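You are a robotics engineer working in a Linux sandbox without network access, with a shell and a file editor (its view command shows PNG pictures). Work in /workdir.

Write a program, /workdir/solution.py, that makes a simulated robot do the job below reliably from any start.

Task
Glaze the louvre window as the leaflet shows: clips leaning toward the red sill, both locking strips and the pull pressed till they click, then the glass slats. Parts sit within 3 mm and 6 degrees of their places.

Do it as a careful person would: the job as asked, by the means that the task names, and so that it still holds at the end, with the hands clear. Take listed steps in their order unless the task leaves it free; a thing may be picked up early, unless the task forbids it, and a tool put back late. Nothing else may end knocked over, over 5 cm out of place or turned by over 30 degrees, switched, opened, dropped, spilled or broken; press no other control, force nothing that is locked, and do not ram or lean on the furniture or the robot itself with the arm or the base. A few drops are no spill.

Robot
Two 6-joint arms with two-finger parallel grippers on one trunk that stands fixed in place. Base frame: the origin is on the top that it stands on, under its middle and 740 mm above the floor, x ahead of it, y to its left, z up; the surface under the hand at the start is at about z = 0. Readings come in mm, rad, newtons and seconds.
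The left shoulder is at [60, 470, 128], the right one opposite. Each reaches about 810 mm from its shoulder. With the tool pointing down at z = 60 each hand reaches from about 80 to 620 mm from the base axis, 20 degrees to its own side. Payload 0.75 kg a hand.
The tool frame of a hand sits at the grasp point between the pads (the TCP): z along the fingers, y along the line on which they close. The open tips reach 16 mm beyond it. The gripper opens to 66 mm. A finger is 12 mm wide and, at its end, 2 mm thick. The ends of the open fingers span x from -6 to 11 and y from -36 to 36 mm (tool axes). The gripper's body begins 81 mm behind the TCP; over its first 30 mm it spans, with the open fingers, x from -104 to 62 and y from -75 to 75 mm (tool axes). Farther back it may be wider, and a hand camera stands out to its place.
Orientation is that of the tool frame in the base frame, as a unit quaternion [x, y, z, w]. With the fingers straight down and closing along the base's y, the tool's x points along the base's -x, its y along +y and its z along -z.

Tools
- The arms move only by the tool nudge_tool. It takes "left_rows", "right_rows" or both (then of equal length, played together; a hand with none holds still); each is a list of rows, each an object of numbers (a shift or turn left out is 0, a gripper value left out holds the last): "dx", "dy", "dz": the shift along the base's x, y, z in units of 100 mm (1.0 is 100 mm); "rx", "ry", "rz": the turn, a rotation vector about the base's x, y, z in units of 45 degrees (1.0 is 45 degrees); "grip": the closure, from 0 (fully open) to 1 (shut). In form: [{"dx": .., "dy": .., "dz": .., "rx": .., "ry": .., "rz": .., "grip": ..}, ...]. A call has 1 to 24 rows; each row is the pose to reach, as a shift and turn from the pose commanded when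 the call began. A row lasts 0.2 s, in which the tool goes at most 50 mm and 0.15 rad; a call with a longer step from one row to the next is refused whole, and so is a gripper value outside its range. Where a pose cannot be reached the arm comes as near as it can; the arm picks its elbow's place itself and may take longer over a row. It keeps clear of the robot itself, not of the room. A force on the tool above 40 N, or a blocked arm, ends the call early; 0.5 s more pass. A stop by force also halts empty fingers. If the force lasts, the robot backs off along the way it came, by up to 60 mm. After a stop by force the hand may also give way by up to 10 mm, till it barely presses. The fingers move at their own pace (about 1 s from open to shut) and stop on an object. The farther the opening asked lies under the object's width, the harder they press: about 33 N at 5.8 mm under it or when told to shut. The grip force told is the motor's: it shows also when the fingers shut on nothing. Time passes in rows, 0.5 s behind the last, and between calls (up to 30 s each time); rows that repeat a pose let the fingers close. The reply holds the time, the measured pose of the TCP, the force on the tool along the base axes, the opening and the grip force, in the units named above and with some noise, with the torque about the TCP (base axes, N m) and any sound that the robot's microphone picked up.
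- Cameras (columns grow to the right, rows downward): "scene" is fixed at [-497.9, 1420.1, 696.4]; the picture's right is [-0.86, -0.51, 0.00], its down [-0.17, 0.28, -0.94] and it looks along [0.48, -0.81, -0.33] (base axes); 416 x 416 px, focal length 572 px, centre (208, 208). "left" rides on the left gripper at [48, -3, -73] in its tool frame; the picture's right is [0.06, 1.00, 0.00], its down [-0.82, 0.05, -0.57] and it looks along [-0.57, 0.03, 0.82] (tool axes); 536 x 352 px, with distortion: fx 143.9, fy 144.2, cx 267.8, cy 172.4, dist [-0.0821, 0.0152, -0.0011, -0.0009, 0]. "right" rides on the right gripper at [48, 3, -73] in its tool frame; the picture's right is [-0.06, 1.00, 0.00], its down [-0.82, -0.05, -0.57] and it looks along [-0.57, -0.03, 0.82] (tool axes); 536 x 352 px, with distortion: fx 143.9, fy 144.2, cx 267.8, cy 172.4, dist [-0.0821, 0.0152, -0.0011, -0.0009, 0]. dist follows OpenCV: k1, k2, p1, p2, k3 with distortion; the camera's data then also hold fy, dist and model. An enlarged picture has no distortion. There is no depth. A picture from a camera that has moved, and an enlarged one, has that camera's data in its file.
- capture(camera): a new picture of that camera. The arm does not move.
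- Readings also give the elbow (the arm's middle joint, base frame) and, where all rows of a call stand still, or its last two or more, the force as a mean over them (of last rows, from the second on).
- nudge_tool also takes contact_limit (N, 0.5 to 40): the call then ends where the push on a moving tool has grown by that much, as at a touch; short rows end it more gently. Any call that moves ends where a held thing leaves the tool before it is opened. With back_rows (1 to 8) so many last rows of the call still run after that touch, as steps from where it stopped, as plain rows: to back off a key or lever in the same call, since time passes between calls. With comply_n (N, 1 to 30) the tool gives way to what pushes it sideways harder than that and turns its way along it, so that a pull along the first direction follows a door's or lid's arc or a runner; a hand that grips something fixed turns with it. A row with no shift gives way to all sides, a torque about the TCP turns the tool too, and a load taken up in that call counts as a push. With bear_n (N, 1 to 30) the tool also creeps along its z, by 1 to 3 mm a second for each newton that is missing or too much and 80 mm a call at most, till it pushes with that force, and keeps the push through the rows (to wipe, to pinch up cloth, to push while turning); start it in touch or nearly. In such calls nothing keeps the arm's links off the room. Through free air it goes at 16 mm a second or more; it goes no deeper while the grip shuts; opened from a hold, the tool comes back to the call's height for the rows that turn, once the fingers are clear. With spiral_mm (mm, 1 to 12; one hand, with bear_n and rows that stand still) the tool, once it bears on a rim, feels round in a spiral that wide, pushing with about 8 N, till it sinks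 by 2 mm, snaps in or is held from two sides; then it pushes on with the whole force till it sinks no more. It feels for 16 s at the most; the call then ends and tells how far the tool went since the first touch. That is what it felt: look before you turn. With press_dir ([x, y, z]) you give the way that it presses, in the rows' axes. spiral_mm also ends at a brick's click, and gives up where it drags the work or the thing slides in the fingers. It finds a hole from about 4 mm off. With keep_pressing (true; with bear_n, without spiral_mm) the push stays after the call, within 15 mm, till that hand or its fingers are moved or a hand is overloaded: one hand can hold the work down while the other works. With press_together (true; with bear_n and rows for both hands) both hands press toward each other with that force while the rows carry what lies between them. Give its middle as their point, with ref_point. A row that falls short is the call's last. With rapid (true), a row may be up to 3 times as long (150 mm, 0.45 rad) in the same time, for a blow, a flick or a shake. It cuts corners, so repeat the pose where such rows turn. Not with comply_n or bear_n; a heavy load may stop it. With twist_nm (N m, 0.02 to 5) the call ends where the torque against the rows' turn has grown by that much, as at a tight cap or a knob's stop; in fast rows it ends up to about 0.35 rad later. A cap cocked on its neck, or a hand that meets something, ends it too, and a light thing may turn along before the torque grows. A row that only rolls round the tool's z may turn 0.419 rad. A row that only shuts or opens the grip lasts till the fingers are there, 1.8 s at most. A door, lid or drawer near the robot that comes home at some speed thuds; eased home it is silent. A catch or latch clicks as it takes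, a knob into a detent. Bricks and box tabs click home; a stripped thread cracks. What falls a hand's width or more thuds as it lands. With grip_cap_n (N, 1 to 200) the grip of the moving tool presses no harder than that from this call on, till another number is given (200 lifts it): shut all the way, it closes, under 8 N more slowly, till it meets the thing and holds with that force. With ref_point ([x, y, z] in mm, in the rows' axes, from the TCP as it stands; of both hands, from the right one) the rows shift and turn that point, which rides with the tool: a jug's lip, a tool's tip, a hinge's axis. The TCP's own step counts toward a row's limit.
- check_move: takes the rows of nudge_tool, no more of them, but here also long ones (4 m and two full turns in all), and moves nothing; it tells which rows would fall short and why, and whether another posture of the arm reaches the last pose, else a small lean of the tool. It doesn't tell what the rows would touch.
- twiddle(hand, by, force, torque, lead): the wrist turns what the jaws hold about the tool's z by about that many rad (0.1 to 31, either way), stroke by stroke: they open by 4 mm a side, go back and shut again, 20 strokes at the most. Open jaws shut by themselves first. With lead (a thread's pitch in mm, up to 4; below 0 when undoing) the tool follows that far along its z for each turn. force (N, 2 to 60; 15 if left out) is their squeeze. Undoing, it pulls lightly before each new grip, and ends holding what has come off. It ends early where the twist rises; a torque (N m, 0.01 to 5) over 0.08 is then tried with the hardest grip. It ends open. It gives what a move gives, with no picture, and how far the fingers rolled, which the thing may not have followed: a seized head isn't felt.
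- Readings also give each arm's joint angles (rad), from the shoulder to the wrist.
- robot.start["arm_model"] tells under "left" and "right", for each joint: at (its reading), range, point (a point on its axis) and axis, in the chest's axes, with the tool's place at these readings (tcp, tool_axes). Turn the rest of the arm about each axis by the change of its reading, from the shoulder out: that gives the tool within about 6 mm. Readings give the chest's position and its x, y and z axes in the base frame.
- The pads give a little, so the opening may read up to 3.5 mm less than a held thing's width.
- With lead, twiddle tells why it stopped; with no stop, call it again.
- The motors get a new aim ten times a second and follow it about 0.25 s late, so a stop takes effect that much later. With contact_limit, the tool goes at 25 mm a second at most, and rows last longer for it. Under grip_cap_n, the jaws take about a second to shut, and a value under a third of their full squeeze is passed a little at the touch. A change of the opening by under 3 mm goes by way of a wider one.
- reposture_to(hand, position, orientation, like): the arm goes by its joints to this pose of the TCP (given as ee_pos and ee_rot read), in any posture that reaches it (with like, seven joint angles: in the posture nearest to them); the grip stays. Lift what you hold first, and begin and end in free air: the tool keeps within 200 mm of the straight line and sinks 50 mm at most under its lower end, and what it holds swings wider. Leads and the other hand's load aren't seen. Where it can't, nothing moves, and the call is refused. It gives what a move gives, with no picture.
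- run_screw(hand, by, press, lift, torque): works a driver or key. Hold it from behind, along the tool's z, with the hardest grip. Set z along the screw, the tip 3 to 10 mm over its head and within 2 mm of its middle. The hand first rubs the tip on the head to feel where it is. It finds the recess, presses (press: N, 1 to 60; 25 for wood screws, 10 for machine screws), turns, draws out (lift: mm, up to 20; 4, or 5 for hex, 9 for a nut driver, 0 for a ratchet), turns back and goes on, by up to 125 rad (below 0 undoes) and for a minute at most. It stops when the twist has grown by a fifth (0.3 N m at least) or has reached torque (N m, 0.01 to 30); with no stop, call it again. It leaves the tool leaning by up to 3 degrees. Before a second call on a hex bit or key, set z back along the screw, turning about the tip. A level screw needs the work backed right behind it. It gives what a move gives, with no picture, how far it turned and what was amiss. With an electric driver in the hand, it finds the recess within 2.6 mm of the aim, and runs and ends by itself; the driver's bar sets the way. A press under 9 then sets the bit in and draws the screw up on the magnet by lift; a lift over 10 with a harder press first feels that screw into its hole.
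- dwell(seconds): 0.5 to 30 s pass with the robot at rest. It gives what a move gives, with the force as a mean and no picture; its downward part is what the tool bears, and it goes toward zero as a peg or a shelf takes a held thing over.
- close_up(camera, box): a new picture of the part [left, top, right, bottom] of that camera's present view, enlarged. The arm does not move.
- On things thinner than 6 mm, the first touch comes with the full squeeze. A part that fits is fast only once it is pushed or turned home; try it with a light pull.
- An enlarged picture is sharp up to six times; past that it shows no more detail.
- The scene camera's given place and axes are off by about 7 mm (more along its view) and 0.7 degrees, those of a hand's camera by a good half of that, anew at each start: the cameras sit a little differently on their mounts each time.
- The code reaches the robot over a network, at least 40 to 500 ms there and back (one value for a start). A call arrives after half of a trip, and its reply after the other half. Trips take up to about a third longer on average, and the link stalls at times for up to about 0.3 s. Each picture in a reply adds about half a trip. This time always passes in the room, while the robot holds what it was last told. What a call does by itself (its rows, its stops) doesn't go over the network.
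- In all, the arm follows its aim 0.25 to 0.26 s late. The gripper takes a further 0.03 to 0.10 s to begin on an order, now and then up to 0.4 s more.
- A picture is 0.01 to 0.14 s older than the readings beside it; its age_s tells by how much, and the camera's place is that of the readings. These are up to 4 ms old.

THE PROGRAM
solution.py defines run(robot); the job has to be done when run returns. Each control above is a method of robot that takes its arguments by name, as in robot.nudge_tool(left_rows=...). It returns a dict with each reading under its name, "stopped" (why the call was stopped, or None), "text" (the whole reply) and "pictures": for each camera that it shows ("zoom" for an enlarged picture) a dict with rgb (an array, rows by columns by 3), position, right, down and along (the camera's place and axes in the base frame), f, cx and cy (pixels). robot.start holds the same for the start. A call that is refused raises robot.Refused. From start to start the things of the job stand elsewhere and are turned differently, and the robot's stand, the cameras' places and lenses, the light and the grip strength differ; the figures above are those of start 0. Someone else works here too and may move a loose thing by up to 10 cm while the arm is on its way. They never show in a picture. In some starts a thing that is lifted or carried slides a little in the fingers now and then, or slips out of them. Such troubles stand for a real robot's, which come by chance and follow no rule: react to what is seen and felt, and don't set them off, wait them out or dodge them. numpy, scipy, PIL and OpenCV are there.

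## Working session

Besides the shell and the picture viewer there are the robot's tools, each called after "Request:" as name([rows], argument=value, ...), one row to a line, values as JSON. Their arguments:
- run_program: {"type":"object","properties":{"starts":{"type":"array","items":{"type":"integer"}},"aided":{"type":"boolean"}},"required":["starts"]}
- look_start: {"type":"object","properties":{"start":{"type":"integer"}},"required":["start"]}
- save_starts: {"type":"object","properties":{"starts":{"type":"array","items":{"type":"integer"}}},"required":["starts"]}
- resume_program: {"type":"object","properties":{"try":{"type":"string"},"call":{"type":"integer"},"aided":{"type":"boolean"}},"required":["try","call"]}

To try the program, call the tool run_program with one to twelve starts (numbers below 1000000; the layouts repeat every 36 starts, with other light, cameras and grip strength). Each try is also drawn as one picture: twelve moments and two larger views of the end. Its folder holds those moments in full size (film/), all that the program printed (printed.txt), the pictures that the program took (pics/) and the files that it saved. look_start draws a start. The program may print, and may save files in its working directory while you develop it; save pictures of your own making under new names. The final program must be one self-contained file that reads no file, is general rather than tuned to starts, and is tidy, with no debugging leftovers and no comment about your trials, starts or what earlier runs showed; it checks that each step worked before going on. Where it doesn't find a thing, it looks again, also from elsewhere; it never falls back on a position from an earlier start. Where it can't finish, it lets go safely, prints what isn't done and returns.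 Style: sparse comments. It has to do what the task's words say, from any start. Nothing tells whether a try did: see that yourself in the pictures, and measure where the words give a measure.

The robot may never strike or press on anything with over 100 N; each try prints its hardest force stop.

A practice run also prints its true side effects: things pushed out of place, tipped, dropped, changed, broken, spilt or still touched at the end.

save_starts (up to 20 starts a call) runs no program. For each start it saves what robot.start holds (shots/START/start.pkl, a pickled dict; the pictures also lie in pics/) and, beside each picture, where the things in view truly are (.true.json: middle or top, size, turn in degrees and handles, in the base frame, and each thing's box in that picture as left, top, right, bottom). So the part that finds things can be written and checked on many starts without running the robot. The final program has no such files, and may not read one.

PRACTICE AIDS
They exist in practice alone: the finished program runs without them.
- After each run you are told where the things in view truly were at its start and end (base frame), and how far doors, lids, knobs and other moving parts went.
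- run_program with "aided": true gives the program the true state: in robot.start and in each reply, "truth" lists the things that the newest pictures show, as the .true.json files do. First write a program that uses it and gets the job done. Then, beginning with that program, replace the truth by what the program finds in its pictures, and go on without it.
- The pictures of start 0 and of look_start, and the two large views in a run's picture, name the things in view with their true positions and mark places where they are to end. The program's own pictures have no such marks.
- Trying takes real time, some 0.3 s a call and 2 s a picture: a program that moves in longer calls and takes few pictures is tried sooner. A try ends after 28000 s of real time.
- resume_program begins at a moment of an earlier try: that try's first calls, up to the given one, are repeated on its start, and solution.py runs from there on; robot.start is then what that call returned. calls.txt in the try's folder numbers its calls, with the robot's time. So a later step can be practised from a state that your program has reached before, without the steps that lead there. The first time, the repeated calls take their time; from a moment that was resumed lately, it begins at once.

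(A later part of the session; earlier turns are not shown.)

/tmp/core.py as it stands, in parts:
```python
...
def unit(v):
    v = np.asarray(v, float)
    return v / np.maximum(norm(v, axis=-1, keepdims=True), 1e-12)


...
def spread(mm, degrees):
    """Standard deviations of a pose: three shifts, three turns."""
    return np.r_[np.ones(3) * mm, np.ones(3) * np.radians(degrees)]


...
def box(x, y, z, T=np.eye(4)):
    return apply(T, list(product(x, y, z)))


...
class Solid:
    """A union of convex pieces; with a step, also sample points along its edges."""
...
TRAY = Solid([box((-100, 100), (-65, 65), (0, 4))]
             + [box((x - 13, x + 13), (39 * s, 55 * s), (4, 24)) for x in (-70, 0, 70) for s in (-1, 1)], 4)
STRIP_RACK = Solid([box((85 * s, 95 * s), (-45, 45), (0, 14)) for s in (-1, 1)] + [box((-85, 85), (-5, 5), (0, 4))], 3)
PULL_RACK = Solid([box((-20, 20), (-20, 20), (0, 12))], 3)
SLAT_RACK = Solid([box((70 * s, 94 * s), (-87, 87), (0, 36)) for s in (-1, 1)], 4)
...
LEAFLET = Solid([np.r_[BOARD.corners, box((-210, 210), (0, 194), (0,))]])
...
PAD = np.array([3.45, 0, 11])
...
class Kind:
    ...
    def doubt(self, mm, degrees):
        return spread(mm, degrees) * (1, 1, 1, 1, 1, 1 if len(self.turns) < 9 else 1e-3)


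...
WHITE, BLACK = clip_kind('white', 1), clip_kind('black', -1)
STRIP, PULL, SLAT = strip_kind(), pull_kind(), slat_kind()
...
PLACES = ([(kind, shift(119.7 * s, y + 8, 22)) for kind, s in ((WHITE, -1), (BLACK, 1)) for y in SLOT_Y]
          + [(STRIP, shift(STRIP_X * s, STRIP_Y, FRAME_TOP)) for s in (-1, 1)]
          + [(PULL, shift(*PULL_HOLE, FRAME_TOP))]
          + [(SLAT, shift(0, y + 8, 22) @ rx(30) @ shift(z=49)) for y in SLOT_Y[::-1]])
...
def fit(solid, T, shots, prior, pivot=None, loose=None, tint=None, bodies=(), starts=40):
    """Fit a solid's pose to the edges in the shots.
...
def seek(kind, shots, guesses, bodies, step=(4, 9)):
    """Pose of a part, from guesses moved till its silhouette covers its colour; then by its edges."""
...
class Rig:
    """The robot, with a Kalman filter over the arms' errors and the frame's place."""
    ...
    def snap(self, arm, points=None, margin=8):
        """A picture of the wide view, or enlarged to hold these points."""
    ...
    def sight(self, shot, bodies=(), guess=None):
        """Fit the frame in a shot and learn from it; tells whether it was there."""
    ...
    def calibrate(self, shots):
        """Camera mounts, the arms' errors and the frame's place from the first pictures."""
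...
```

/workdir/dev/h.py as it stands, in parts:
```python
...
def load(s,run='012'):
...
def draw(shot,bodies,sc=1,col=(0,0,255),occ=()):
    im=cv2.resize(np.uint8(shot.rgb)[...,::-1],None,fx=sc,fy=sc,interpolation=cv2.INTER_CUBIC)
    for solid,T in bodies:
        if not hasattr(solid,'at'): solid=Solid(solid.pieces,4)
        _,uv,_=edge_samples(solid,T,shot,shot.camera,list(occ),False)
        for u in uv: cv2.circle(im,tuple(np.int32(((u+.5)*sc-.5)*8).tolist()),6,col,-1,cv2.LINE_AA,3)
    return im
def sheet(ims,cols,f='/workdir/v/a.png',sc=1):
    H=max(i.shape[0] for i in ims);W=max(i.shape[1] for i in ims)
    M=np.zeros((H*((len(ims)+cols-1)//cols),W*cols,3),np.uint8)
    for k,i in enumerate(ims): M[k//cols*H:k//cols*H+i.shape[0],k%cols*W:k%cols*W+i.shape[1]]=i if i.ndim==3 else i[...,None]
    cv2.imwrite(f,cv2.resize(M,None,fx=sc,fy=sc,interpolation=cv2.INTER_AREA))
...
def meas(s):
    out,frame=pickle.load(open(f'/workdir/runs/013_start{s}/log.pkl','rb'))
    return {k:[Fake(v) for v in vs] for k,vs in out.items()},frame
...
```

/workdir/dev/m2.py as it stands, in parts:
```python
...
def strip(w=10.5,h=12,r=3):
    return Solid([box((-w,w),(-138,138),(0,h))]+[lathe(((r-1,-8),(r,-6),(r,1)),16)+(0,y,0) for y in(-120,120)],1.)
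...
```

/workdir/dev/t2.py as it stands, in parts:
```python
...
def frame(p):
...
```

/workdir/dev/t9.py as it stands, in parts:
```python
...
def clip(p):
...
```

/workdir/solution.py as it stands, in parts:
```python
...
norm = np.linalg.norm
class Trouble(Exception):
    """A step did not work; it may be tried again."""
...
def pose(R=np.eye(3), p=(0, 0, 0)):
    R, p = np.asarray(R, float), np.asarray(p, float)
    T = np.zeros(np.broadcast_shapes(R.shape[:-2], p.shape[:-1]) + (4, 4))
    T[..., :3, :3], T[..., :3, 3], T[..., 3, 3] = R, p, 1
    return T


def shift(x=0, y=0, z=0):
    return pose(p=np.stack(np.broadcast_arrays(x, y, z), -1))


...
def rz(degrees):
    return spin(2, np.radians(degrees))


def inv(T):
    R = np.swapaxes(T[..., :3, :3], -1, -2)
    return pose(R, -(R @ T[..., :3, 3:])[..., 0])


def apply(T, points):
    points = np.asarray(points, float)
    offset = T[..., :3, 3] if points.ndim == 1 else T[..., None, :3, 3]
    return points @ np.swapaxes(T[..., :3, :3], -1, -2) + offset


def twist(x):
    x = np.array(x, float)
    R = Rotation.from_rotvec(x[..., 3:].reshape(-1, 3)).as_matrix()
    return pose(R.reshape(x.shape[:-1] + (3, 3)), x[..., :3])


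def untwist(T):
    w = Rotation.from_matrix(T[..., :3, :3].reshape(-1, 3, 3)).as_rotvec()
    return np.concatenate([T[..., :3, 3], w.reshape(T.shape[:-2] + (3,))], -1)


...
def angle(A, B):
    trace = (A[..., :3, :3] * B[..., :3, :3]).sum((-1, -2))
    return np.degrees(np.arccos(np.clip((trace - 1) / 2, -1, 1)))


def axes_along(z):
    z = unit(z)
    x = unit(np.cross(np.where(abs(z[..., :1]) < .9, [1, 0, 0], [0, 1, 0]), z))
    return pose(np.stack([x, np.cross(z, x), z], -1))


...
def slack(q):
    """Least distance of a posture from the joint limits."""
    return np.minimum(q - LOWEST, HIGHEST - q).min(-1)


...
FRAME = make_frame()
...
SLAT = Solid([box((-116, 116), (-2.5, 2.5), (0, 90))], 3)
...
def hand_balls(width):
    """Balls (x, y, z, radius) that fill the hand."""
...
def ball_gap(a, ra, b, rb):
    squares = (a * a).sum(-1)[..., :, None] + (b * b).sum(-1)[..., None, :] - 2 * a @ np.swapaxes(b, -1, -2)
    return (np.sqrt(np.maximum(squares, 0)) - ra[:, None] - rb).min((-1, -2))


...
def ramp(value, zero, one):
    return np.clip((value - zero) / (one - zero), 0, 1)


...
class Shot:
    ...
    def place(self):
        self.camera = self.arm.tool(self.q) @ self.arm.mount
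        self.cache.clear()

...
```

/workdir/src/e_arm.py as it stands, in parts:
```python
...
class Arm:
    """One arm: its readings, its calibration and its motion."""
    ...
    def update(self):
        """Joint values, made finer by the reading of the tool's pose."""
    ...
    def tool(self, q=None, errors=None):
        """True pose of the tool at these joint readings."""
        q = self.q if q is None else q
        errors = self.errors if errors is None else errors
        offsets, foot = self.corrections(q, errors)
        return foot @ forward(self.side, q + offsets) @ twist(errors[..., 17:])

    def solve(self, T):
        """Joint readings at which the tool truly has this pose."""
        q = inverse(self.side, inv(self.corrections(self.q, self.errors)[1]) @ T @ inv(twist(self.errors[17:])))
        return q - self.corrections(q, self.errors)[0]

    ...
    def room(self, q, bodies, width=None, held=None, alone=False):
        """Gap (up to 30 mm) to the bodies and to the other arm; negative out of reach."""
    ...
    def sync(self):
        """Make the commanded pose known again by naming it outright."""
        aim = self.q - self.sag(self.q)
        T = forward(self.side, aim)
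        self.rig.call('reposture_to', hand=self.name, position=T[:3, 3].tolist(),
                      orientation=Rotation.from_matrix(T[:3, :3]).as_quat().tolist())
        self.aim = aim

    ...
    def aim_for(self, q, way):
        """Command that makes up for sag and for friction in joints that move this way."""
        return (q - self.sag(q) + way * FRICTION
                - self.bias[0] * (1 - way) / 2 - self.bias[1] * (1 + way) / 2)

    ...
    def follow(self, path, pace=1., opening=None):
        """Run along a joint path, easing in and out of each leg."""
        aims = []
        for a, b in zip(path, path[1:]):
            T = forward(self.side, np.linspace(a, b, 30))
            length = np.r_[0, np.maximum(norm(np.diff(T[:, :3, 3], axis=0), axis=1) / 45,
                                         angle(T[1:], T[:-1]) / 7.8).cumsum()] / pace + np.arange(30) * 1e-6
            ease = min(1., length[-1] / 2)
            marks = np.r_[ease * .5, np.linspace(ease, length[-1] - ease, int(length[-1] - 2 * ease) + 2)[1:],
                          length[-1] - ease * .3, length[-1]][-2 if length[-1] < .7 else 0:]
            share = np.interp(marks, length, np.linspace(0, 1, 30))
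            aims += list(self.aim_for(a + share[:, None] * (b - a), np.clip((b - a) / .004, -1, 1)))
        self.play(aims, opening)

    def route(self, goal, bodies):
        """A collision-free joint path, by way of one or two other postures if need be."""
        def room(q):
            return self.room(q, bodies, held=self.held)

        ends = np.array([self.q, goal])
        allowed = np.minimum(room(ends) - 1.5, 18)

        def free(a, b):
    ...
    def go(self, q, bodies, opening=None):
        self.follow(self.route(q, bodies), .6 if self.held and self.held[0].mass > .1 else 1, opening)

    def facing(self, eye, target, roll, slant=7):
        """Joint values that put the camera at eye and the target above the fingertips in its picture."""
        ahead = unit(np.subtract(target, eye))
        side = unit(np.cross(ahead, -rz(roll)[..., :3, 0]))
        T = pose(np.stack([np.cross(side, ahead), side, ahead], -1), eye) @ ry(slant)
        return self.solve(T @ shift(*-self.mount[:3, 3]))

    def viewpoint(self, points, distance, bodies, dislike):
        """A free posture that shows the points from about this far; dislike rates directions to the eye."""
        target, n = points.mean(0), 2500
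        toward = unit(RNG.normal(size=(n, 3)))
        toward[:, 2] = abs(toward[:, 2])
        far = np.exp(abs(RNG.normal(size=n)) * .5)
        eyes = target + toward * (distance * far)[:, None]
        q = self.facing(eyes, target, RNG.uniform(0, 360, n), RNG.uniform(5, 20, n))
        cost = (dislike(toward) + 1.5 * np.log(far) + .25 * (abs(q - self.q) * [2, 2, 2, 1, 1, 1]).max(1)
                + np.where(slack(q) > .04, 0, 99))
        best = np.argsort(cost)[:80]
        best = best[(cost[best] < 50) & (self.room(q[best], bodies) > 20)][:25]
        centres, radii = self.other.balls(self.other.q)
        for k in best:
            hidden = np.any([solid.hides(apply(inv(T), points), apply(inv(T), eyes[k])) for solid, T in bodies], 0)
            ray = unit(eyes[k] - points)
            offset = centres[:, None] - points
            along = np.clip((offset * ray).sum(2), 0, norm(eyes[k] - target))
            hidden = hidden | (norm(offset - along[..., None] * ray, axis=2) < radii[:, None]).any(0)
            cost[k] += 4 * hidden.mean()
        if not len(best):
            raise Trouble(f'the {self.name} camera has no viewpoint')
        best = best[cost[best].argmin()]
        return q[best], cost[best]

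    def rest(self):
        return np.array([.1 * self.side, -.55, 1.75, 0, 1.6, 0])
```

View /workdir/v/a.png

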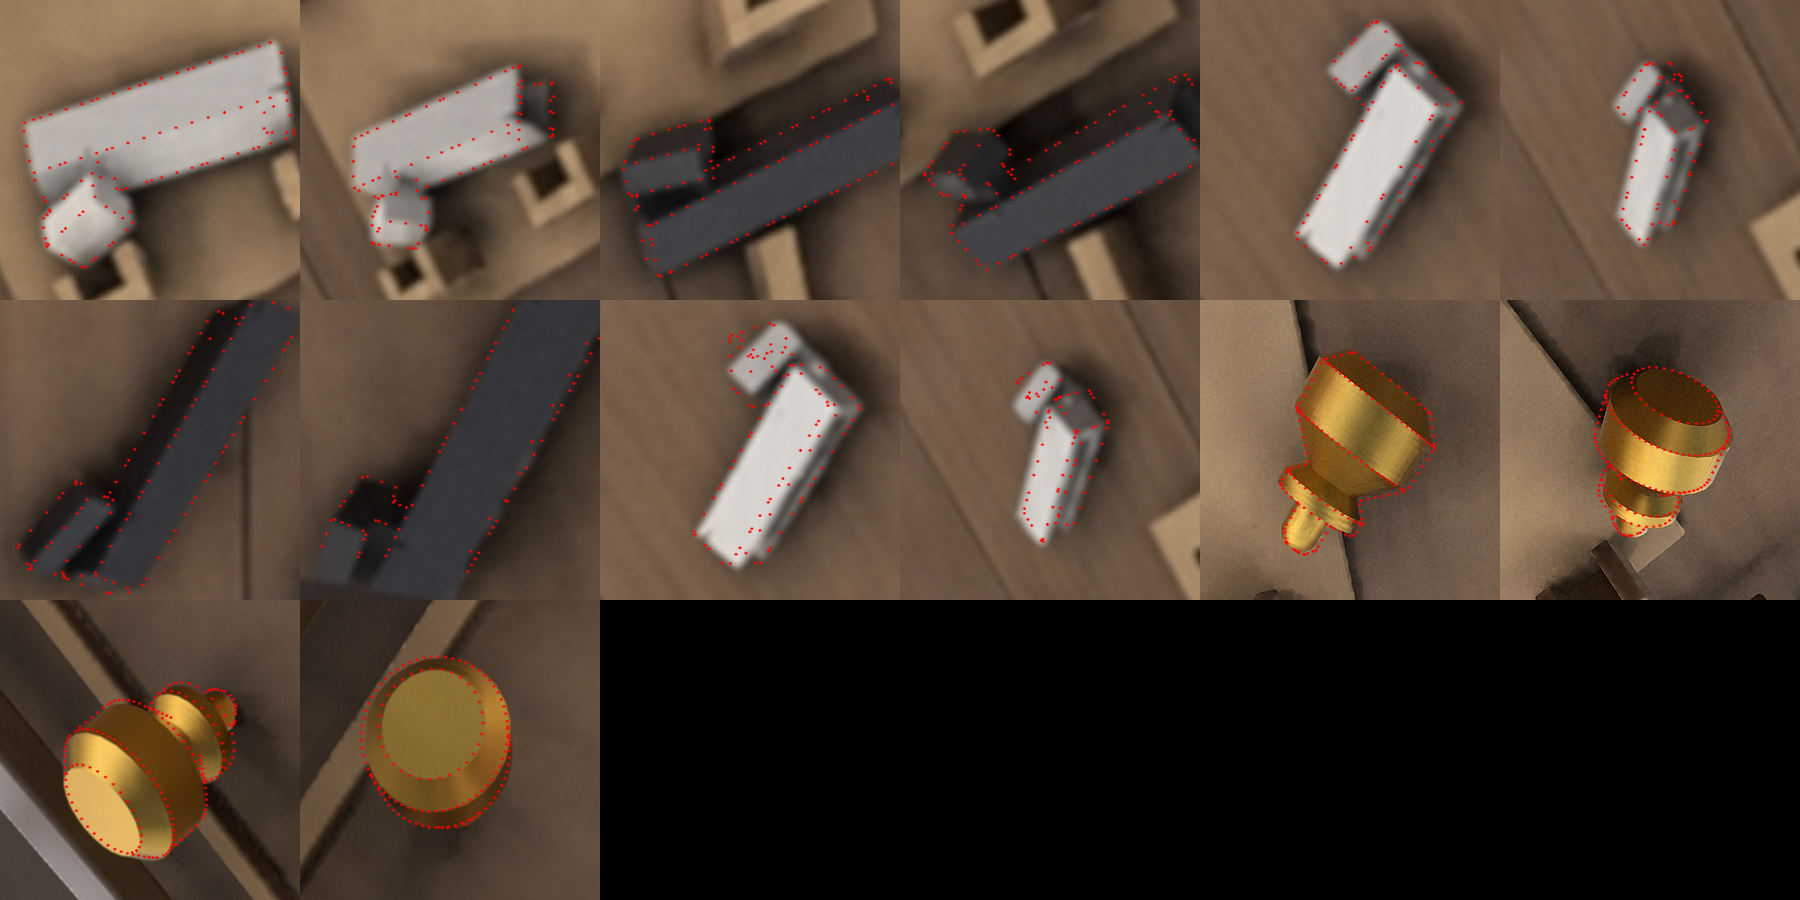

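```bash
cd /workdir && python3 - <<'E'
s=open('src/e_arm.py').read()
s=s.replace("""    def route(self""","""    def glide(self, *targets, step=4., opening=None, free=True):
        \"\"\"Move in straight lines through these poses of the tool; in free air, learn from the miss.\"\"\"
        q, here, aims = self.q, self.tool(), []
        for T in targets:
            change = untwist(inv(here) @ T)
            n = int(max(norm(change[:3]), 120 * norm(change[3:])) / step) + 1
            path = np.r_[[q], self.solve(here @ twist(np.linspace(0, 1, n + 1)[1:, None] * change))]
            if slack(path[1:]).min() < -.06 or abs(np.diff(path, axis=0)).max() > .4:
                raise Trouble(f'the {self.name} arm does not reach')
            ways = np.clip(np.diff(path, axis=0) * n / .0015, -1, 1)
            aims += list(self.aim_for(path[1:], ways))
            q, here = path[-1], T
        self.play(aims + aims[-1:], opening)
        if free:
            self.learn(q, ways[-1])

    def learn(self, q, way):
        miss = np.clip(self.q - q, -.015, .015) * (abs(way) > .9)
        self.bias += miss * (.4 + .15 * np.array([-way, way]))

    def settle(self, T, points, tolerance, tries=4):
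        \"\"\"Glide to a pose, and again until these points of the tool are near enough to their places.\"\"\"
        for _ in range(tries):
            self.glide(T)
            if norm(apply(self.tool(), points) - apply(T, points), axis=-1).max() < tolerance:
                break

    def fingers(self, opening):
        self.play([self.aim] * 2, opening)

    def route(self""")
s=s.replace("""        self.play(aims, opening)

    def glide""","""        self.play(aims + aims[-1:], opening)
        self.learn(b, np.clip((b - a) / .004, -1, 1))

    def glide""")
open('src/e_arm.py','w').write(s)
E
cat > src/g_plan.py <<'E'


# ---------------------------------------------------------------- choosing how to hold a part

PICK_PLAY, PLACE_PLAY = 13, 8
STANDOFF = 45
HANDOVER_COST = 4.


def rate(arm, tools, widths, bodies):
    """Cost of working through each row of tool poses; infinite where the arm cannot."""
    cost = np.full(len(tools), np.inf)
    k = np.flatnonzero(tools[:, 0, 2, 2] < -.35)
    q = arm.solve(tools[k])
    limits = slack(q).min(1)
    smooth = (limits > .03) & (abs(np.diff(q, axis=1)).max((1, 2), initial=0) < .9)
    for width in np.unique(widths[k[smooth]]):
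        use = smooth & (widths[k] == width)
        gap = arm.room(q[use], bodies, width, alone=True).min(1)
        cost[k[use]] = np.where(gap > 2.5, 1.5 * ramp(gap, 9, 2.5) ** 2 + ramp(limits[use], .3, .03) ** 2, np.inf)
    return cost


def picking(arm, kind, T, bodies, play=PICK_PLAY):
    """Cost [turn, grip] of taking the part from this pose."""
    tools = ((T @ kind.turns)[:, None] @ inv(kind.grips)).reshape(-1, 4, 4)
    rows = np.stack([tools, tools @ shift(z=-15), tools @ shift(z=-STANDOFF), shift(z=50) @ tools], 1)
    widths = np.tile(kind.widths + play, len(kind.turns))
    return rate(arm, rows, widths, bodies).reshape(len(kind.turns), -1) + kind.costs


def placing(arm, kind, grips, widths, goal, bodies):
    """Cost [turn, grip] of setting the part into its place."""
    goals = goal @ kind.turns
    raised = [goal @ shift(z=up) @ kind.turns for up in (kind.travel, kind.travel + 35)]
    tools, *above = [(T[:, None] @ inv(grips)).reshape(-1, 4, 4) for T in [goals] + raised]
    rows = np.stack([tools, *above, tools @ shift(z=-35)], 1)
    cost = rate(arm, rows, np.tile(widths + PLACE_PLAY, len(goals)), bodies)
    lean = np.degrees(np.arccos(np.clip(-tools[:, :3, 2] @ goal[:3, 2], -1, 1)))
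    tips = apply(inv(tools), apply(goal, kind.tips.mean(0)))
    cost += (lean / 40) ** 2 + (norm(tips[:, :2] - PAD[:2], axis=1) / 40) ** 2 + .4 * (tips[:, 0] < PAD[0] - 5)
    return cost.reshape(len(goals), -1)


def passing(kind, grips, widths, takers):
    """For each grip, the cost of going on with the best of the other hand's grips, and that grip."""
    costs, chosen = np.full(len(grips), np.inf), [None] * len(grips)
    hands = np.array([hand_balls(width + PLACE_PLAY) for width in widths])
    centres = apply(inv(grips), hands[..., :3])
    for cost, grip, width in takers:
        hand = hand_balls(width + PICK_PLAY + 4)
        for turned in grip @ kind.turns[::1 + len(kind.turns) // 9]:
            apart = np.degrees(np.arccos(np.clip(grips[:, 2, :3] @ turned[2, :3], -1, 1)))
            total = cost + HANDOVER_COST + ((apart - 130) / 70) ** 2
            k = np.flatnonzero((apart > 70) & (total < costs))
            gap = ball_gap(centres[k], hands[0, :, 3], apply(inv(turned), hand[:, :3]), hand[:, 3])
            total = total[k] + np.where(gap > 4, 1.5 * ramp(gap, 10, 4), np.inf)
            for i, value in zip(k, total):
                if value < costs[i]:
                    costs[i], chosen[i] = value, (turned, width)
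    return costs, chosen


class Plan:
    """What it costs each arm to bring a part to its place from a given grip, with up to two hand-overs."""

    def __init__(self, kind, goal, bodies):
        self.kind, self.goal, self.bodies, self.known = kind, goal, bodies, {}

    def takers(self, arm, hops):
        kind = self.kind
        if (arm, hops) not in self.known:
            costs = self.onward(arm, kind.grips, kind.widths, hops)[0] + kind.costs
            best = np.argsort(costs)[:40]
            self.known[arm, hops] = [(costs[k], kind.grips[k], kind.widths[k]) for k in best if costs[k] < np.inf]
        return self.known[arm, hops]

    def onward(self, arm, grips, widths, hops):
        if hops:
            return passing(self.kind, grips, widths, self.takers(arm.other, hops - 1))
        costs = placing(arm, self.kind, grips, widths, self.goal, self.bodies)
        return costs.min(0), self.kind.turns[costs.argmin(0)]

    def first(self, arms, T, bodies):
        """Cost, arm, grip, width and opening for taking up a part that lies at T."""
        kind, best = self.kind, (np.inf,)
        for play, extra in ((PICK_PLAY, 0), (8, 1.5)):
            for arm in arms:
                picks = picking(arm, kind, T, bodies, play) + extra
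                k = np.flatnonzero(picks.min(0) < np.inf)
                for hops in range(3):
                    if len(k) and picks.min() + hops * HANDOVER_COST < best[0]:
                        costs = picks.min(0)[k] + self.onward(arm, kind.grips[k], kind.widths[k], hops)[0]
                        g = k[costs.argmin()]
                        if costs.min() < best[0]:
                            grip = kind.grips[g] @ inv(kind.turns[picks[:, g].argmin()])
                            best = costs.min(), arm, grip, kind.widths[g], kind.widths[g] + play
        return best
E
cat > src/x_dev.py <<'E'

import pickle, io, json, os, time
KINDS={k.name:k for k in (WHITE,BLACK,STRIP,PULL,SLAT)}
SOLIDS={n:v for n,v in list(globals().items()) if isinstance(v,Solid)}
SOLIDS.update({k.name:k.solid for k in KINDS.values()})
class Spy:
    def __init__(s,robot,n=0):
        s.robot,s.n,s.start,s.Refused,s.texts=robot,n,robot.start,robot.Refused,[]
    def __getattr__(s,tool):
        def f(**k):
            r=getattr(s.robot,tool)(**k); s.n+=1; s.last=r
            t=r.get('text','')
            extra=[l for l in t.split('\n') if l.strip() and not l.startswith(('left_','right_','time_s','chest'))]
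            if tool!='close_up' and (r.get('stopped') or extra): LOG('   #%d %s | %s | %s'%(s.n,tool,r.get('stopped'),' '.join(extra)[:300]))
            return r
        return f
LOGF=[None]
def LOG(*a):
    if LOGF[0] is None: LOGF[0]=open('log.txt','a')
    print(*a,file=LOGF[0],flush=True)
class _P(pickle.Pickler):
    def persistent_id(s,o):
        if isinstance(o,Kind): return ('k',o.name)
        if isinstance(o,Spy): return ('r',0)
        if isinstance(o,Solid):
            for n,v in SOLIDS.items():
                if v is o: return ('s',n)
    def reducer_override(s,o):
        if isinstance(o,Shot):
            d=dict(o.__dict__,cache={}); return object.__new__,(Shot,),d
        return NotImplemented
class _U(pickle.Unpickler):
    robot=None
    def persistent_load(s,p): return KINDS[p[1]] if p[0]=='k' else SOLIDS[p[1]] if p[0]=='s' else s.robot
    def find_class(s,m,n): return globals()[n] if n in ('Job','Rig','Arm','Shot','Part','Solid','Plan') else super().find_class(m,n)
def dump(o,f):
    with open(f,'wb') as h: _P(h,4).dump(o)
def undump(f,robot=None):
    u=_U(open(f,'rb')); u.robot=robot; return u.load()
np.set_printoptions(precision=2,suppress=True,linewidth=190)
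def D6(A,B):
    d=untwist(inv(A)@B); return np.r_[d[:3],np.degrees(d[3:])]
E
cat mk.sh; cat > mk.sh <<'E'
#!/bin/bash
cd /workdir
if [ -z "$1" ]; then cat src/[a-w]_*.py > solution.py; else cat src/[a-w]_*.py src/x_dev.py src/$1 > solution.py; fi
python3 -m py_compile solution.py && wc -l solution.py
E
sed -i "s#^src=.*#src=''.join(open(f).read() for f in sorted(glob.glob('/workdir/src/[a-w]_*.py'))+['/workdir/src/x_dev.py'])#" dev/h.py
head -12 runs/013_start0/calls.txt | cut -c1-200; cat runs/013_start0/printed.txt | head -20
cat > dev/p1.py <<'E'
from h import *
rig,shots=pickle.load(open('/tmp/cal0.pkl','rb')); L,R=rig.arms
print(L.tool(L.rest()), R.tool(R.rest())[:3,3])
o0,_=meas(0)
def G(kind,c): return shift(*c)@pose(Rotation.random(2500,1).as_matrix())@shift(*-kind.centre)
parts=[(k,seek(k,o0['kit'][:2],G(k,c),[])[0]) for k,c in [(WHITE,(367,-357,14)),(BLACK,(265,-302,14)),(WHITE,(540,-361,12)),(BLACK,(153,-221,12))]]
parts+=[(PULL,shift(355,-257,9)),(STRIP,shift(355,-208,14)@rz(90)),(SLAT,shift(255,315,51)@rz(90))]
furn=[(FRAME,rig.frame),(TRAY,shift(325,-380)),(STRIP_RACK,shift(355,-235)),(PULL_RACK,shift(480,-300)),(LEAFLET,shift(574,47)@rz(-90)),(SLAT_RACK,shift(315,315)@rz(90))]
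for kind,T in parts:
    bodies=furn+[(k.solid,t) for k,t in parts if t is not T]
    for i,(k,goal) in enumerate(PLACES):
        if k is kind:
            t=time.time(); b=bodies+[(kk.solid,rig.frame@g) for kk,g in PLACES[:i]]
            plan=Plan(kind,rig.frame@goal,b); r=plan.first(rig.arms,T,bodies)
            if len(r)==1: print(kind.name,i,'none'); continue
            cost,arm,grip,w,op=r; tool=T@inv(grip)
            print(kind.name,i,'%.1f'%cost,arm.name,w,op,'pad',apply(inv(grip),PAD),'z',inv(grip)[:3,2],'lean %.0f'%angle(axes_along(tool[:3,2]),axes_along([0,0,-1])),'direct',plan.onward(arm,grip[None],np.array([w]),0)[0],'%.1fs'%(time.time()-t))
E
cd dev && OMP_NUM_THREADS=1 python3 p1.py
```

```text
#!/bin/sh
cd /workdir/src; cat [a-w]_*.py $1 > ../solution.py
1 0.8 s reposture_to
2 1.6 s reposture_to
3 3.5 s nudge_tool
4 3.6 s close_up
5 5.7 s nudge_tool
6 5.7 s close_up
7 8.3 s nudge_tool
8 8.4 s close_up
9 10.3 s nudge_tool
10 10.4 s close_up
11 13.3 s nudge_tool
12 13.3 s close_up
[[ -0.95  -0.07   0.3  295.51]
 [ -0.05   1.     0.07 498.45]
 [ -0.3    0.06  -0.95 336.  ]
 [  0.     0.     0.     1.  ]] [ 298.74 -499.55  334.96]
white clip 0 none
white clip 1 none
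white clip 2 none
black clip 3 3.7 right 15 23 pad [ -7.5  -24.    41.57] z [-0.   -0.34 -0.94] lean 48 direct [0.99] 0.1s
black clip 4 3.7 right 15 23 pad [ -7.5  -24.    41.57] z [-0.   -0.34 -0.94] lean 48 direct [0.99] 0.1s
black clip 5 10.5 right 15 28 pad [ -7.5  -24.    41.57] z [-0.   -0.77 -0.64] lean 28 direct [inf] 0.4s
white clip 0 5.2 right 15 28 pad [  7.5  -19.    32.91] z [-0. -1.  0.] lean 25 direct [inf] 0.1s
white clip 1 5.2 right 15 28 pad [  7.5  -19.    32.91] z [-0. -1.  0.] lean 25 direct [inf] 0.1s
white clip 2 5.2 right 15 28 pad [  7.5  -19.    32.91] z [-0. -1.  0.] lean 25 direct [inf] 0.1s
black clip 3 1.7 right 15 28 pad [ -7.5  -19.    32.91] z [-0.   -0.5  -0.87] lean 37 direct [1.21] 0.0s
black clip 4 1.9 right 15 28 pad [ -7.5  -19.    32.91] z [-0.   -0.5  -0.87] lean 37 direct [1.43] 0.0s
black clip 5 6.2 right 15 28 pad [ -7.5  -19.    32.91] z [-0. -1.  0.] lean 24 direct [inf] 0.0s
pull 8 0.0 right 26 39 pad [ 0.   0.  17.5] z [-0.  0. -1.] lean 0 direct [0.] 0.1s
strip 6 none
strip 7 none
slat 9 0.0 left 5 18 pad [ 0.  0. 27.] z [-0.  0. -1.] lean 0 direct [0.] 0.0s
slat 10 0.0 left 5 18 pad [ 0.  0. 27.] z [-0.  0. -1.] lean 0 direct [0.] 0.0s
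slat 11 0.0 left 5 18 pad [ 0.  0. 27.] z [-0.  0. -1.] lean 0 direct [0.] 0.0s
```

```bash
cd /workdir && cat > src/h_job.py <<'E'


# ---------------------------------------------------------------- handling parts

# Eye, target and roll of the left camera for the first look round; the right one mirrors them.
SURVEY = (((320, 220, 410), (330, 50), 0), ((190, 70, 400), (360, 0), 60), ((330, 160, 370), (340, -10), -140),
          ((370, 320, 410), (540, 250), -30), ((200, 330, 400), (150, 200), -60), ((360, 500, 400), (380, 470), 0))
UNSEEN = [(Solid([box((100, 480), (-300, 650), (0, 110)), box((480, 850), (-250, 450), (0, 270))]), shift())]


class Part:
    def __init__(self, kind, T):
        self.kind, self.T, self.place = kind, T, None

    def corners(self, grow=0):
        solid = self.kind.solid
        return box(*zip(solid.low - grow, solid.high + grow), self.T)


class Job:
    def __init__(self, robot):
        self.rig = Rig(robot)
        self.arms = self.rig.arms
        self.parts, self.furniture = [], []
        self.carried = None

    def bodies(self, *but):
        parts = [(part.kind.solid, part.T) for part in self.parts if part not in but and part is not self.carried]
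        return [(FRAME, self.rig.frame)] + self.furniture + parts

    def look_round(self):
        left, right = self.arms
        shots = []
        for arm in self.arms:
            arm.sync()
        for arm, stops in ((right, SURVEY[3:]), (left, SURVEY), (right, SURVEY[:3])):
            for eye, target, roll in stops:
                mirror = (1, arm.side, 1)
                arm.go(arm.facing(np.multiply(eye, mirror), np.r_[target, 0] * mirror, roll * arm.side), UNSEEN)
                shots.append(self.rig.snap(arm))
        return shots

    def park(self, arm):
        if abs(arm.q - arm.rest()).max() > .1:
            arm.go(arm.rest(), self.bodies())

    def view(self, arm, points, distance, dislike, *but):
        q, _ = arm.viewpoint(points, distance, self.bodies(), dislike, self.bodies(*but))
        arm.go(q, self.bodies())
        return self.rig.snap(arm, points)

    def refit(self, part, shots, mm, degrees, loose=None):
        kind = part.kind
        T, quality, cov = fit(kind.solid, part.T, shots, kind.doubt(mm, degrees), loose=loose, bodies=self.bodies(part))
        return T, quality

    def in_hand(self, arm, shots, doubt, loose=None):
        kind, grip = arm.held
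        tool = arm.tool()
        T, quality, cov = fit(kind.solid, tool @ grip, shots, doubt, tool @ shift(*PAD), loose, bodies=self.bodies())
        return inv(tool) @ T, quality, cov
E
python3 - <<'E'
s=open('/workdir/src/e_arm.py').read()
s=s.replace("def viewpoint(self, points, distance, bodies, dislike):","def viewpoint(self, points, distance, bodies, dislike, hiding):")
s=s.replace("apply(inv(T), eyes[k])) for solid, T in bodies], 0)","apply(inv(T), eyes[k])) for solid, T in hiding], 0)")
open('/workdir/src/e_arm.py','w').write(s)
E
cat >> src/x_dev.py <<'E'
def guesses(kind,c): return shift(*c)@pose(Rotation.random(2500,1).as_matrix())@shift(*-kind.centre)
MOVES=[]; PICS=[]
_learn=Arm.learn
def learn(s,q,way):
    MOVES.append((s.name,q,way,s.q,s.aim,s.bias.copy())); _learn(s,q,way)
Arm.learn=learn
def mark(job,name):
    dump((job,job.rig.robot.n),name+'.pkl'); LOG('== mark',name,'call',job.rig.robot.n)
def resume(robot,f):
    spy=Spy(robot); job,spy.n=undump(f,spy); return job
def status(job,arm,tag,T=None):
    r=job.rig.reading; n=arm.name
    LOG('#%d'%job.rig.robot.n,tag,'w %.1f gf %.0f'%(arm.width,r[n+'_gripper_force']),'F',np.array(r[n+'_force']),'' if T is None else 'miss(base) %s rot %s'%(apply(arm.tool(),PAD)-apply(T,PAD),D6(T,arm.tool())[3:]))
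def keep(tag,shot,bodies):
    s=copy(shot); s.cache={}; PICS.append((tag,s,[(b,T.copy()) for b,T in bodies]))
def finish():
    dump(PICS,'pics.pkl'); dump(MOVES,'moves.pkl')
E
cat > src/x_e1.py <<'E'
def run(robot):
    try: main(robot)
    finally: finish()
def main(robot):
    job=Job(Spy(robot)); rig=job.rig; L,R=job.arms
    shots=job.look_round(); rig.calibrate(shots)
    for s in shots: s.place()
    job.furniture=[(TRAY,shift(325,-380)),(STRIP_RACK,shift(355,-235)),(PULL_RACK,shift(480,-300)),(LEAFLET,shift(574,47)@rz(-90)),(SLAT_RACK,shift(315,315)@rz(90))]
    job.parts=[Part(PULL,shift(355,-257,9)),Part(STRIP,shift(355,-208,14)@rz(90)),Part(STRIP,shift(503,-496,8)@rz(88))]+[Part(SLAT,shift(x,315,51)@rz(90)) for x in (255,315,375)]
    job.park(L)
    for kind,c in ((BLACK,(153,-221,12)),(WHITE,(101,-136,12)),(WHITE,(540,-361,12)),(BLACK,(610,-281,12)),(BLACK,(263,-300,14)),(WHITE,(365,-355,16))):
        pts=box((-45,45),(-45,45),(-5,15),shift(*c))
        a=job.view(R,pts,170,lambda u:3*(1-u[:,2]))
        d=unit(a.camera[:3,3]-c)
        b=job.view(R,pts,170,lambda u:3*abs(u@d-.75)+3*np.maximum(0,.7-u[:,2]))
        T,q=seek(kind,[a,b],guesses(kind,c),job.bodies()); LOG(kind.name,q,apply(T,kind.solid.middle))
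        job.parts.append(Part(kind,T))
        for s in (a,b): keep('seek',s,[(kind.solid,T)])
    job.park(R)
    mark(job,'found')
    part=job.parts[6]; kind,goal=PLACES[3]
    plan=Plan(kind,rig.frame@goal,job.bodies(part))
    cost,arm,grip,width,opening=plan.first(job.arms,part.T,job.bodies(part))
    arm.go(arm.solve(part.T@inv(grip)@shift(z=-STANDOFF)),job.bodies(),opening)
    s=rig.snap(arm,part.corners(5)); T,q=job.refit(part,[s],3,3); LOG('pregrasp',q,D6(part.T,T)); part.T=T; keep('pre',s,[(kind.solid,T)])
    G=T@inv(grip)
    arm.glide(G@shift(z=-8),step=8); status(job,arm,'near',G@shift(z=-8))
    arm.glide(G); status(job,arm,'at',G)
    s=rig.snap(arm,part.corners(5)); T,q=job.refit(part,[s],2,2); LOG('atgrasp',q,D6(part.T,T),D6(grip,inv(arm.tool())@T)); keep('at',s,[(kind.solid,T)])
    arm.fingers(0); status(job,arm,'shut',G)
    arm.held=(kind,inv(arm.tool())@T); job.carried=part
    arm.glide(shift(z=50)@G,step=10); status(job,arm,'lifted')
    part.T=arm.tool()@arm.held[1]
    s=rig.snap(arm,part.corners(5)); g,q,cov=job.in_hand(arm,[s],spread((2,1.5,2),(3,5,3))); LOG('inhand',q,D6(inv(grip),inv(g)),np.sqrt(np.diag(cov))*[1,1,1,57,57,57]); keep('hand',s,[(kind.solid,arm.tool()@g)])
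    arm.held=(kind,g)
    hover=lambda up: rig.frame@goal@shift(z=kind.travel+up)@inv(arm.held[1])
    arm.go(arm.solve(hover(35)),job.bodies()); arm.glide(hover(8)); status(job,arm,'hover',hover(8))
    mark(job,'hover')
    pts=box((-35,35),(-45,25),(10,85),rig.frame@goal)
    o=job.view(L,pts,170,lambda u:3*abs(u[:,2]-.55)+3*abs(u@(arm.tool()@arm.mount)[:3,2]+.2))
    s=rig.snap(arm,pts)
    for sh in (o,s):
        ok=rig.sight(sh,job.bodies()[1:]+[(kind.solid,arm.tool()@arm.held[1])]); LOG('sight',ok,rig.last[0],rig.last[1]*[1,1,1,57,57,57])
    o.place()
    for name,ss in (('own',[s]),('obs',[o]),('both',[s,o])):
        g2,q,cov=job.in_hand(arm,ss,spread(1.5,1.5),spread(.15,.05) if len(ss)>1 else None)
        LOG(name,q,'tip',apply(inv(rig.frame@goal)@arm.tool()@g2,kind.tips)-kind.tips,D6(rig.frame@goal,arm.tool()@g2)[3:],np.sqrt(np.diag(cov))*[1,1,1,57,57,57])
    arm.held=(kind,g2)
    for sh in (o,s): keep('hov',sh,[(kind.solid,arm.tool()@g2),(FRAME,rig.frame)])
    mark(job,'seen')
    for up in (3,2,-4,-10,-22,-26):
        arm.glide(hover(up),step=2,free=up>0); status(job,arm,'up %d'%up,hover(up))
        if up in(-4,-26): keep('in',rig.snap(L,pts),[(kind.solid,arm.tool()@g2),(FRAME,rig.frame)])
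    arm.fingers(23); arm.held=None; job.carried=None; part.T=rig.frame@goal
    arm.glide(arm.tool()@shift(z=-40),step=10)
    keep('end',rig.snap(L,pts),[(kind.solid,part.T),(FRAME,rig.frame)])
    mark(job,'one')
E
cat > dev/pv.py <<'E'
from h import *
# usage: pv.py run_dir cols scale [tags or indices]
d=sys.argv[1]; P=undump(f'/workdir/runs/{d}/pics.pkl'); sel=sys.argv[4:]
ims=[]
for i,(tag,s,b) in enumerate(P):
    if sel and not (str(i) in sel or tag.split()[0] in sel): continue
    im=draw(s,b,float(sys.argv[3])); cv2.putText(im,f'{i} {tag}',(4,14),0,.45,(0,255,255)); ims.append(im)
print(len(P),len(ims))
sheet(ims,int(sys.argv[2]))
E
./mk.sh x_e1.py
```

```text
1392 solution.py
```

Request:
run_program(starts=[0])

```text
start 0: the program crashed; ended at 111 s after 58 calls; force stops 0; side effects: none; picture: runs/014_start0/film.png
truly, at the start (base frame, mm): louvre window frame middle [398.0, 3.0, 20.0], turned -96.0 degrees; slat clip middle [101.0, -136.0, 11.0], turned 156.0 degrees; slat clip middle [365.0, -355.0, 16.0], turned -100.0 degrees; slat clip middle [540.0, -361.0, 11.0], turned 109.0 degrees; slat clip middle [153.0, -221.0, 11.0], turned -42.0 degrees; slat clip middle [263.0, -300.0, 13.0], turned -90.0 degrees; slat clip middle [610.0, -281.0, 11.0], turned 90.0 degrees; glass slat middle [255.0, 315.0, 51.0], turned -90.0 degrees; glass slat middle [315.0, 315.0, 51.0], turned -90.0 degrees; glass slat middle [375.0, 315.0, 51.0], turned -90.0 degrees; locking strip middle [355.0, -208.0, 16.0], turned -90.0 degrees; locking strip middle [503.0, -496.0, 10.0], turned -92.0 degrees; brass pull middle [355.0, -257.0, 18.0], turned 30.0 degrees; leaflet middle [671.0, 47.0, 133.0], turned -90.0 degrees
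truly, at the end (base frame, mm): louvre window frame middle [398.0, 3.0, 20.0], turned -96.0 degrees; slat clip middle [101.0, -136.0, 11.0], turned 156.0 degrees; slat clip middle [365.0, -355.0, 16.0], turned -100.0 degrees; slat clip middle [540.0, -361.0, 11.0], turned 109.0 degrees; slat clip middle [153.0, -221.0, 11.0], turned -42.0 degrees; slat clip middle [263.0, -300.0, 13.0], turned -90.0 degrees; slat clip middle [610.0, -281.0, 11.0], turned 90.0 degrees; glass slat middle [255.0, 315.0, 51.0], turned -90.0 degrees; glass slat middle [315.0, 315.0, 51.0], turned -90.0 degrees; glass slat middle [375.0, 315.0, 51.0], turned -90.0 degrees; locking strip middle [355.0, -208.0, 16.0], turned -90.0 degrees; locking strip middle [503.0, -496.0, 10.0], turned -92.0 degrees; brass pull middle [355.0, -257.0, 18.0], turned 30.0 degrees
Traceback (most recent call last):
  File "solution.py", line 1337, in run
    try: main(robot)
         ~~~~^^^^^^^
  File "solution.py", line 1355, in main
    mark(job,'found')
    ~~~~^^^^^^^^^^^^^
  File "solution.py", line 1326, in mark
    dump((job,job.rig.robot.n),name+'.pkl'); LOG('== mark',name,'call',job.rig.robot.n)
    ~~~~^^^^^^^^^^^^^^^^^^^^^^^^^^^^^^^^^^^
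  File "solution.py", line 1313, in dump
    with open(f,'wb') as h: _P(h,4).dump(o)
                            ~~~~~~~~~~~~^^^
_pickle.PicklingError: Can't pickle <class '<run_path>.Job'>: import of module '<run_path>' failed

During handling of the above exception, another exception occurred:

Traceback (most recent call last):
  File "solution.py", line 1338, in run
    finally: finish()
             ~~~~~~^^
  File "solution.py", line 1335, in finish
    dump(PICS,'pics.pkl'); dump(MOVES,'moves.pkl')
    ~~~~^^^^^^^^^^^^^^^^^
  File "solution.py", line 1313, in dump
    with open(f,'wb') as h: _P(h,4).dump(o)
                            ~~~~~~~~~~~~^^^
_pickle.PicklingError: Can't pickle <class '<run_path>.Shot'>: import of module '<run_path>' failed
```

```bash
cd /workdir && cat runs/014_start0/log.txt | cut -c1-200 | head -20; python3 - <<'E'
s=open('src/x_dev.py').read()
s=s.replace("        if isinstance(o,Spy): return ('r',0)\n","        if isinstance(o,Spy): return ('r',0)\n        if isinstance(o,type) and o.__name__ in ('Job','Rig','Arm','Shot','Part','Solid','Plan'): return ('c',o.__name__)\n")
s=s.replace("SOLIDS[p[1]] if p[0]=='s' else s.robot","SOLIDS[p[1]] if p[0]=='s' else globals()[p[1]] if p[0]=='c' else s.robot")
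s=s.replace("""    def reducer_override(s,o):
        if isinstance(o,Shot):
            d=dict(o.__dict__,cache={}); return object.__new__,(Shot,),d
        return NotImplemented
""","")
s=s.replace("class _P(","Shot.__getstate__=lambda s: dict(s.__dict__,cache={})\nclass _P(")
s=s.replace("    s=copy(shot); s.cache={};","    s=copy(shot);")
open('src/x_dev.py','w').write(s)
E
./mk.sh x_e1.py; cd dev; python3 -c "
from h import *
rig,shots=pickle.load(open('/tmp/cal0.pkl','rb'))
dump((rig,shots),'/tmp/t.pkl'); r,s=undump('/tmp/t.pkl'); print(len(s),s[0].arm.name)"
```

```text
   #3 nudge_tool | None | right joints allow a turn about the tool's z of: [3.142, -2.967]
   #5 nudge_tool | None | right joints allow a turn about the tool's z of: [3.316, -2.618]
   #7 nudge_tool | None | right joints allow a turn about the tool's z of: [3.142, -2.967]
   #9 nudge_tool | None | left joints allow a turn about the tool's z of: [3.665, -2.269]
   #11 nudge_tool | None | left joints allow a turn about the tool's z of: [5.236, -0.698]
   #13 nudge_tool | None | left joints allow a turn about the tool's z of: [1.92, -4.014]
   #14 nudge_tool | None | left joints allow a turn about the tool's z of: [1.396, -4.538]
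   #16 nudge_tool | None | left joints allow a turn about the tool's z of: [2.967, -3.142]
   #18 nudge_tool | None | left joints allow a turn about the tool's z of: [2.793, -3.316]
   #20 nudge_tool | None | left joints allow a turn about the tool's z of: [2.967, -3.142]
   #22 nudge_tool | None | right joints allow a turn about the tool's z of: [2.269, -3.665]
   #24 nudge_tool | None | right joints allow a turn about the tool's z of: [0.698, -5.236]
   #26 nudge_tool | None | right joints allow a turn about the tool's z of: [4.014, -1.92]
   #27 nudge_tool | None | right joints allow a turn about the tool's z of: [4.538, -1.396]
   #29 nudge_tool | None | left joints allow a turn about the tool's z of: [2.967, -2.967]
   #30 nudge_tool | None | right joints allow a turn about the tool's z of: [3.491, -2.443]
   #32 nudge_tool | None | right joints allow a turn about the tool's z of: [4.363, -1.571]
black clip 0.8864734299516909 [ 150.66 -222.25   11.43]
   #34 nudge_tool | None | right joints allow a turn about the tool's z of: [3.665, -2.269]
   #36 nudge_tool | None | right joints allow a turn about the tool's z of: [3.142, -2.793]
1390 solution.py
12 right
```

Request:
run_program(starts=[0])

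```text
start 0: the program crashed; ended at 117 s after 63 calls; force stops 0; side effects: none; picture: runs/015_start0/film.png
truly, at the start (base frame, mm): louvre window frame middle [398.0, 3.0, 20.0], turned -96.0 degrees; slat clip middle [101.0, -136.0, 11.0], turned 156.0 degrees; slat clip middle [365.0, -355.0, 16.0], turned -100.0 degrees; slat clip middle [540.0, -361.0, 11.0], turned 109.0 degrees; slat clip middle [153.0, -221.0, 11.0], turned -42.0 degrees; slat clip middle [263.0, -300.0, 13.0], turned -90.0 degrees; slat clip middle [610.0, -281.0, 11.0], turned 90.0 degrees; glass slat middle [255.0, 315.0, 51.0], turned -90.0 degrees; glass slat middle [315.0, 315.0, 51.0], turned -90.0 degrees; glass slat middle [375.0, 315.0, 51.0], turned -90.0 degrees; locking strip middle [355.0, -208.0, 16.0], turned -90.0 degrees; locking strip middle [503.0, -496.0, 10.0], turned -92.0 degrees; brass pull middle [355.0, -257.0, 18.0], turned 30.0 degrees; leaflet middle [671.0, 47.0, 133.0], turned -90.0 degrees
truly, at the end (base frame, mm): louvre window frame middle [398.0, 3.0, 20.0], turned -96.0 degrees; slat clip middle [101.0, -136.0, 11.0], turned 156.0 degrees; slat clip middle [365.0, -355.0, 16.0], turned -100.0 degrees; slat clip middle [540.0, -361.0, 11.0], turned 109.0 degrees; slat clip middle [162.0, -225.0, 11.0], turned -42.0 degrees; slat clip middle [263.0, -300.0, 13.0], turned -90.0 degrees; slat clip middle [610.0, -281.0, 11.0], turned 90.0 degrees; glass slat middle [255.0, 315.0, 51.0], turned -90.0 degrees; glass slat middle [315.0, 315.0, 51.0], turned -90.0 degrees; glass slat middle [375.0, 315.0, 51.0], turned -90.0 degrees; locking strip middle [355.0, -208.0, 16.0], turned -90.0 degrees; locking strip middle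 [503.0, -496.0, 10.0], turned -92.0 degrees; brass pull middle [355.0, -257.0, 18.0], turned 30.0 degrees
Traceback (most recent call last):
  File "solution.py", line 1335, in run
    try: main(robot)
         ~~~~^^^^^^^
  File "solution.py", line 1365, in main
    arm.glide(shift(z=50)@G,step=10); status(job,arm,'lifted')
    ~~~~~~~~~^^^^^^^^^^^^^^^^^^^^^^^
  File "solution.py", line 892, in glide
    self.play(aims + aims[-1:], opening)
    ~~~~~~~~~^^^^^^^^^^^^^^^^^^^^^^^^^^^
  File "solution.py", line 863, in play
    raise Trouble(f'the {self.name} arm stopped: {stopped}')
<run_path>.Trouble: the right arm stopped: stopped in row 3 (right hand): the held thing left the tool; the commanded pose is now the measured one
```

```bash
cd /workdir && cat runs/015_start0/log.txt | cut -c1-220; cd dev; python3 pv.py 015_start0 3 1 pre at hand hov in end
```

```text
   #3 nudge_tool | None | right joints allow a turn about the tool's z of: [3.142, -2.967]
   #5 nudge_tool | None | right joints allow a turn about the tool's z of: [3.316, -2.618]
   #7 nudge_tool | None | right joints allow a turn about the tool's z of: [3.142, -2.967]
   #9 nudge_tool | None | left joints allow a turn about the tool's z of: [3.665, -2.269]
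   #11 nudge_tool | None | left joints allow a turn about the tool's z of: [5.236, -0.698]
   #13 nudge_tool | None | left joints allow a turn about the tool's z of: [1.92, -4.014]
   #14 nudge_tool | None | left joints allow a turn about the tool's z of: [1.396, -4.538]
   #16 nudge_tool | None | left joints allow a turn about the tool's z of: [2.967, -3.142]
   #18 nudge_tool | None | left joints allow a turn about the tool's z of: [2.793, -3.316]
   #20 nudge_tool | None | left joints allow a turn about the tool's z of: [2.967, -3.142]
   #22 nudge_tool | None | right joints allow a turn about the tool's z of: [2.269, -3.665]
   #24 nudge_tool | None | right joints allow a turn about the tool's z of: [0.698, -5.236]
   #26 nudge_tool | None | right joints allow a turn about the tool's z of: [4.014, -1.92]
   #27 nudge_tool | None | right joints allow a turn about the tool's z of: [4.538, -1.396]
   #29 nudge_tool | None | left joints allow a turn about the tool's z of: [2.967, -2.967]
   #30 nudge_tool | None | right joints allow a turn about the tool's z of: [3.665, -2.269]
   #32 nudge_tool | None | right joints allow a turn about the tool's z of: [2.967, -2.967]
black clip 0.8901408450704226 [ 151.1  -221.58   12.21]
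   #34 nudge_tool | None | right joints allow a turn about the tool's z of: [2.269, -3.665]
   #36 nudge_tool | None | right joints allow a turn about the tool's z of: [1.222, -4.887]
white clip 0.8829268292682927 [ 100.38 -137.21   17.13]
   #38 nudge_tool | None | right joints allow a turn about the tool's z of: [1.222, -4.712]
   #40 nudge_tool | None | right joints allow a turn about the tool's z of: [2.269, -3.84]
white clip 0.8908382066276803 [ 537.4  -360.85   13.3 ]
   #42 nudge_tool | None | right joints allow a turn about the tool's z of: [2.094, -3.84]
   #44 nudge_tool | None | right joints allow a turn about the tool's z of: [1.047, -4.887]
black clip 0.8972746331236897 [ 607.28 -280.41   11.43]
   #46 nudge_tool | None | right joints allow a turn about the tool's z of: [1.222, -4.712]
   #48 nudge_tool | None | right joints allow a turn about the tool's z of: [1.745, -4.363]
black clip 0.8655097613882863 [ 260.81 -300.53   14.94]
   #50 nudge_tool | None | right joints allow a turn about the tool's z of: [2.967, -2.967]
   #52 nudge_tool | None | right joints allow a turn about the tool's z of: [3.84, -2.094]
white clip 0.22606382978723405 [ 356.79 -354.62   14.93]
   #54 nudge_tool | None | right joints allow a turn about the tool's z of: [2.967, -2.967]
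== mark found call 54
   #55 nudge_tool | None | right joints allow a turn about the tool's z of: [4.189, -1.745]
   #56 nudge_tool | None | right hand out of reach, approached as far as the arm can: row 6 (row 6: the arm would meet the robot's body; short by 7.0 mm and 0.052 rad) right joints allow a turn about the tool's z of: [4.
pregrasp 0.8634146341463415 [ 0.52 -1.58  0.42 -0.29  0.21  0.22]
   #58 nudge_tool | None | right joints allow a turn about the tool's z of: [4.189, 0.0]
#58 near w 28.2 gf 0 F [-2.6  0.9  6.3] miss(base) [18.63  1.06  9.91] rot [-3.13  0.45  9.8 ]
   #59 nudge_tool | None | right joints allow a turn about the tool's z of: [4.189, 0.0]
#59 at w 28.3 gf 1 F [ 1.8  0.8 13.5] miss(base) [15.17  5.74 12.99] rot [-1.94  1.16  8.44]
atgrasp 0.31693989071038253 [-0.57 -0.69  0.34  0.21  2.44 -2.02] [-11.07 -18.78   8.56  -1.13   8.41   4.26]
   #61 nudge_tool | None | right joints allow a turn about the tool's z of: [4.189, 0.0]
#61 shut w 1.9 gf 33 F [-2.2 -0.2 17.3] miss(base) [13.61  9.02 16.04] rot [-1.33  1.71  7.61]
   #62 nudge_tool | stopped in row 3 (right hand): the held thing left the tool; the commanded pose is now the measured one | right joints allow a turn about the tool's z of: [4.189, -0.524] stopped in row 3 (right hand)
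14 2
```

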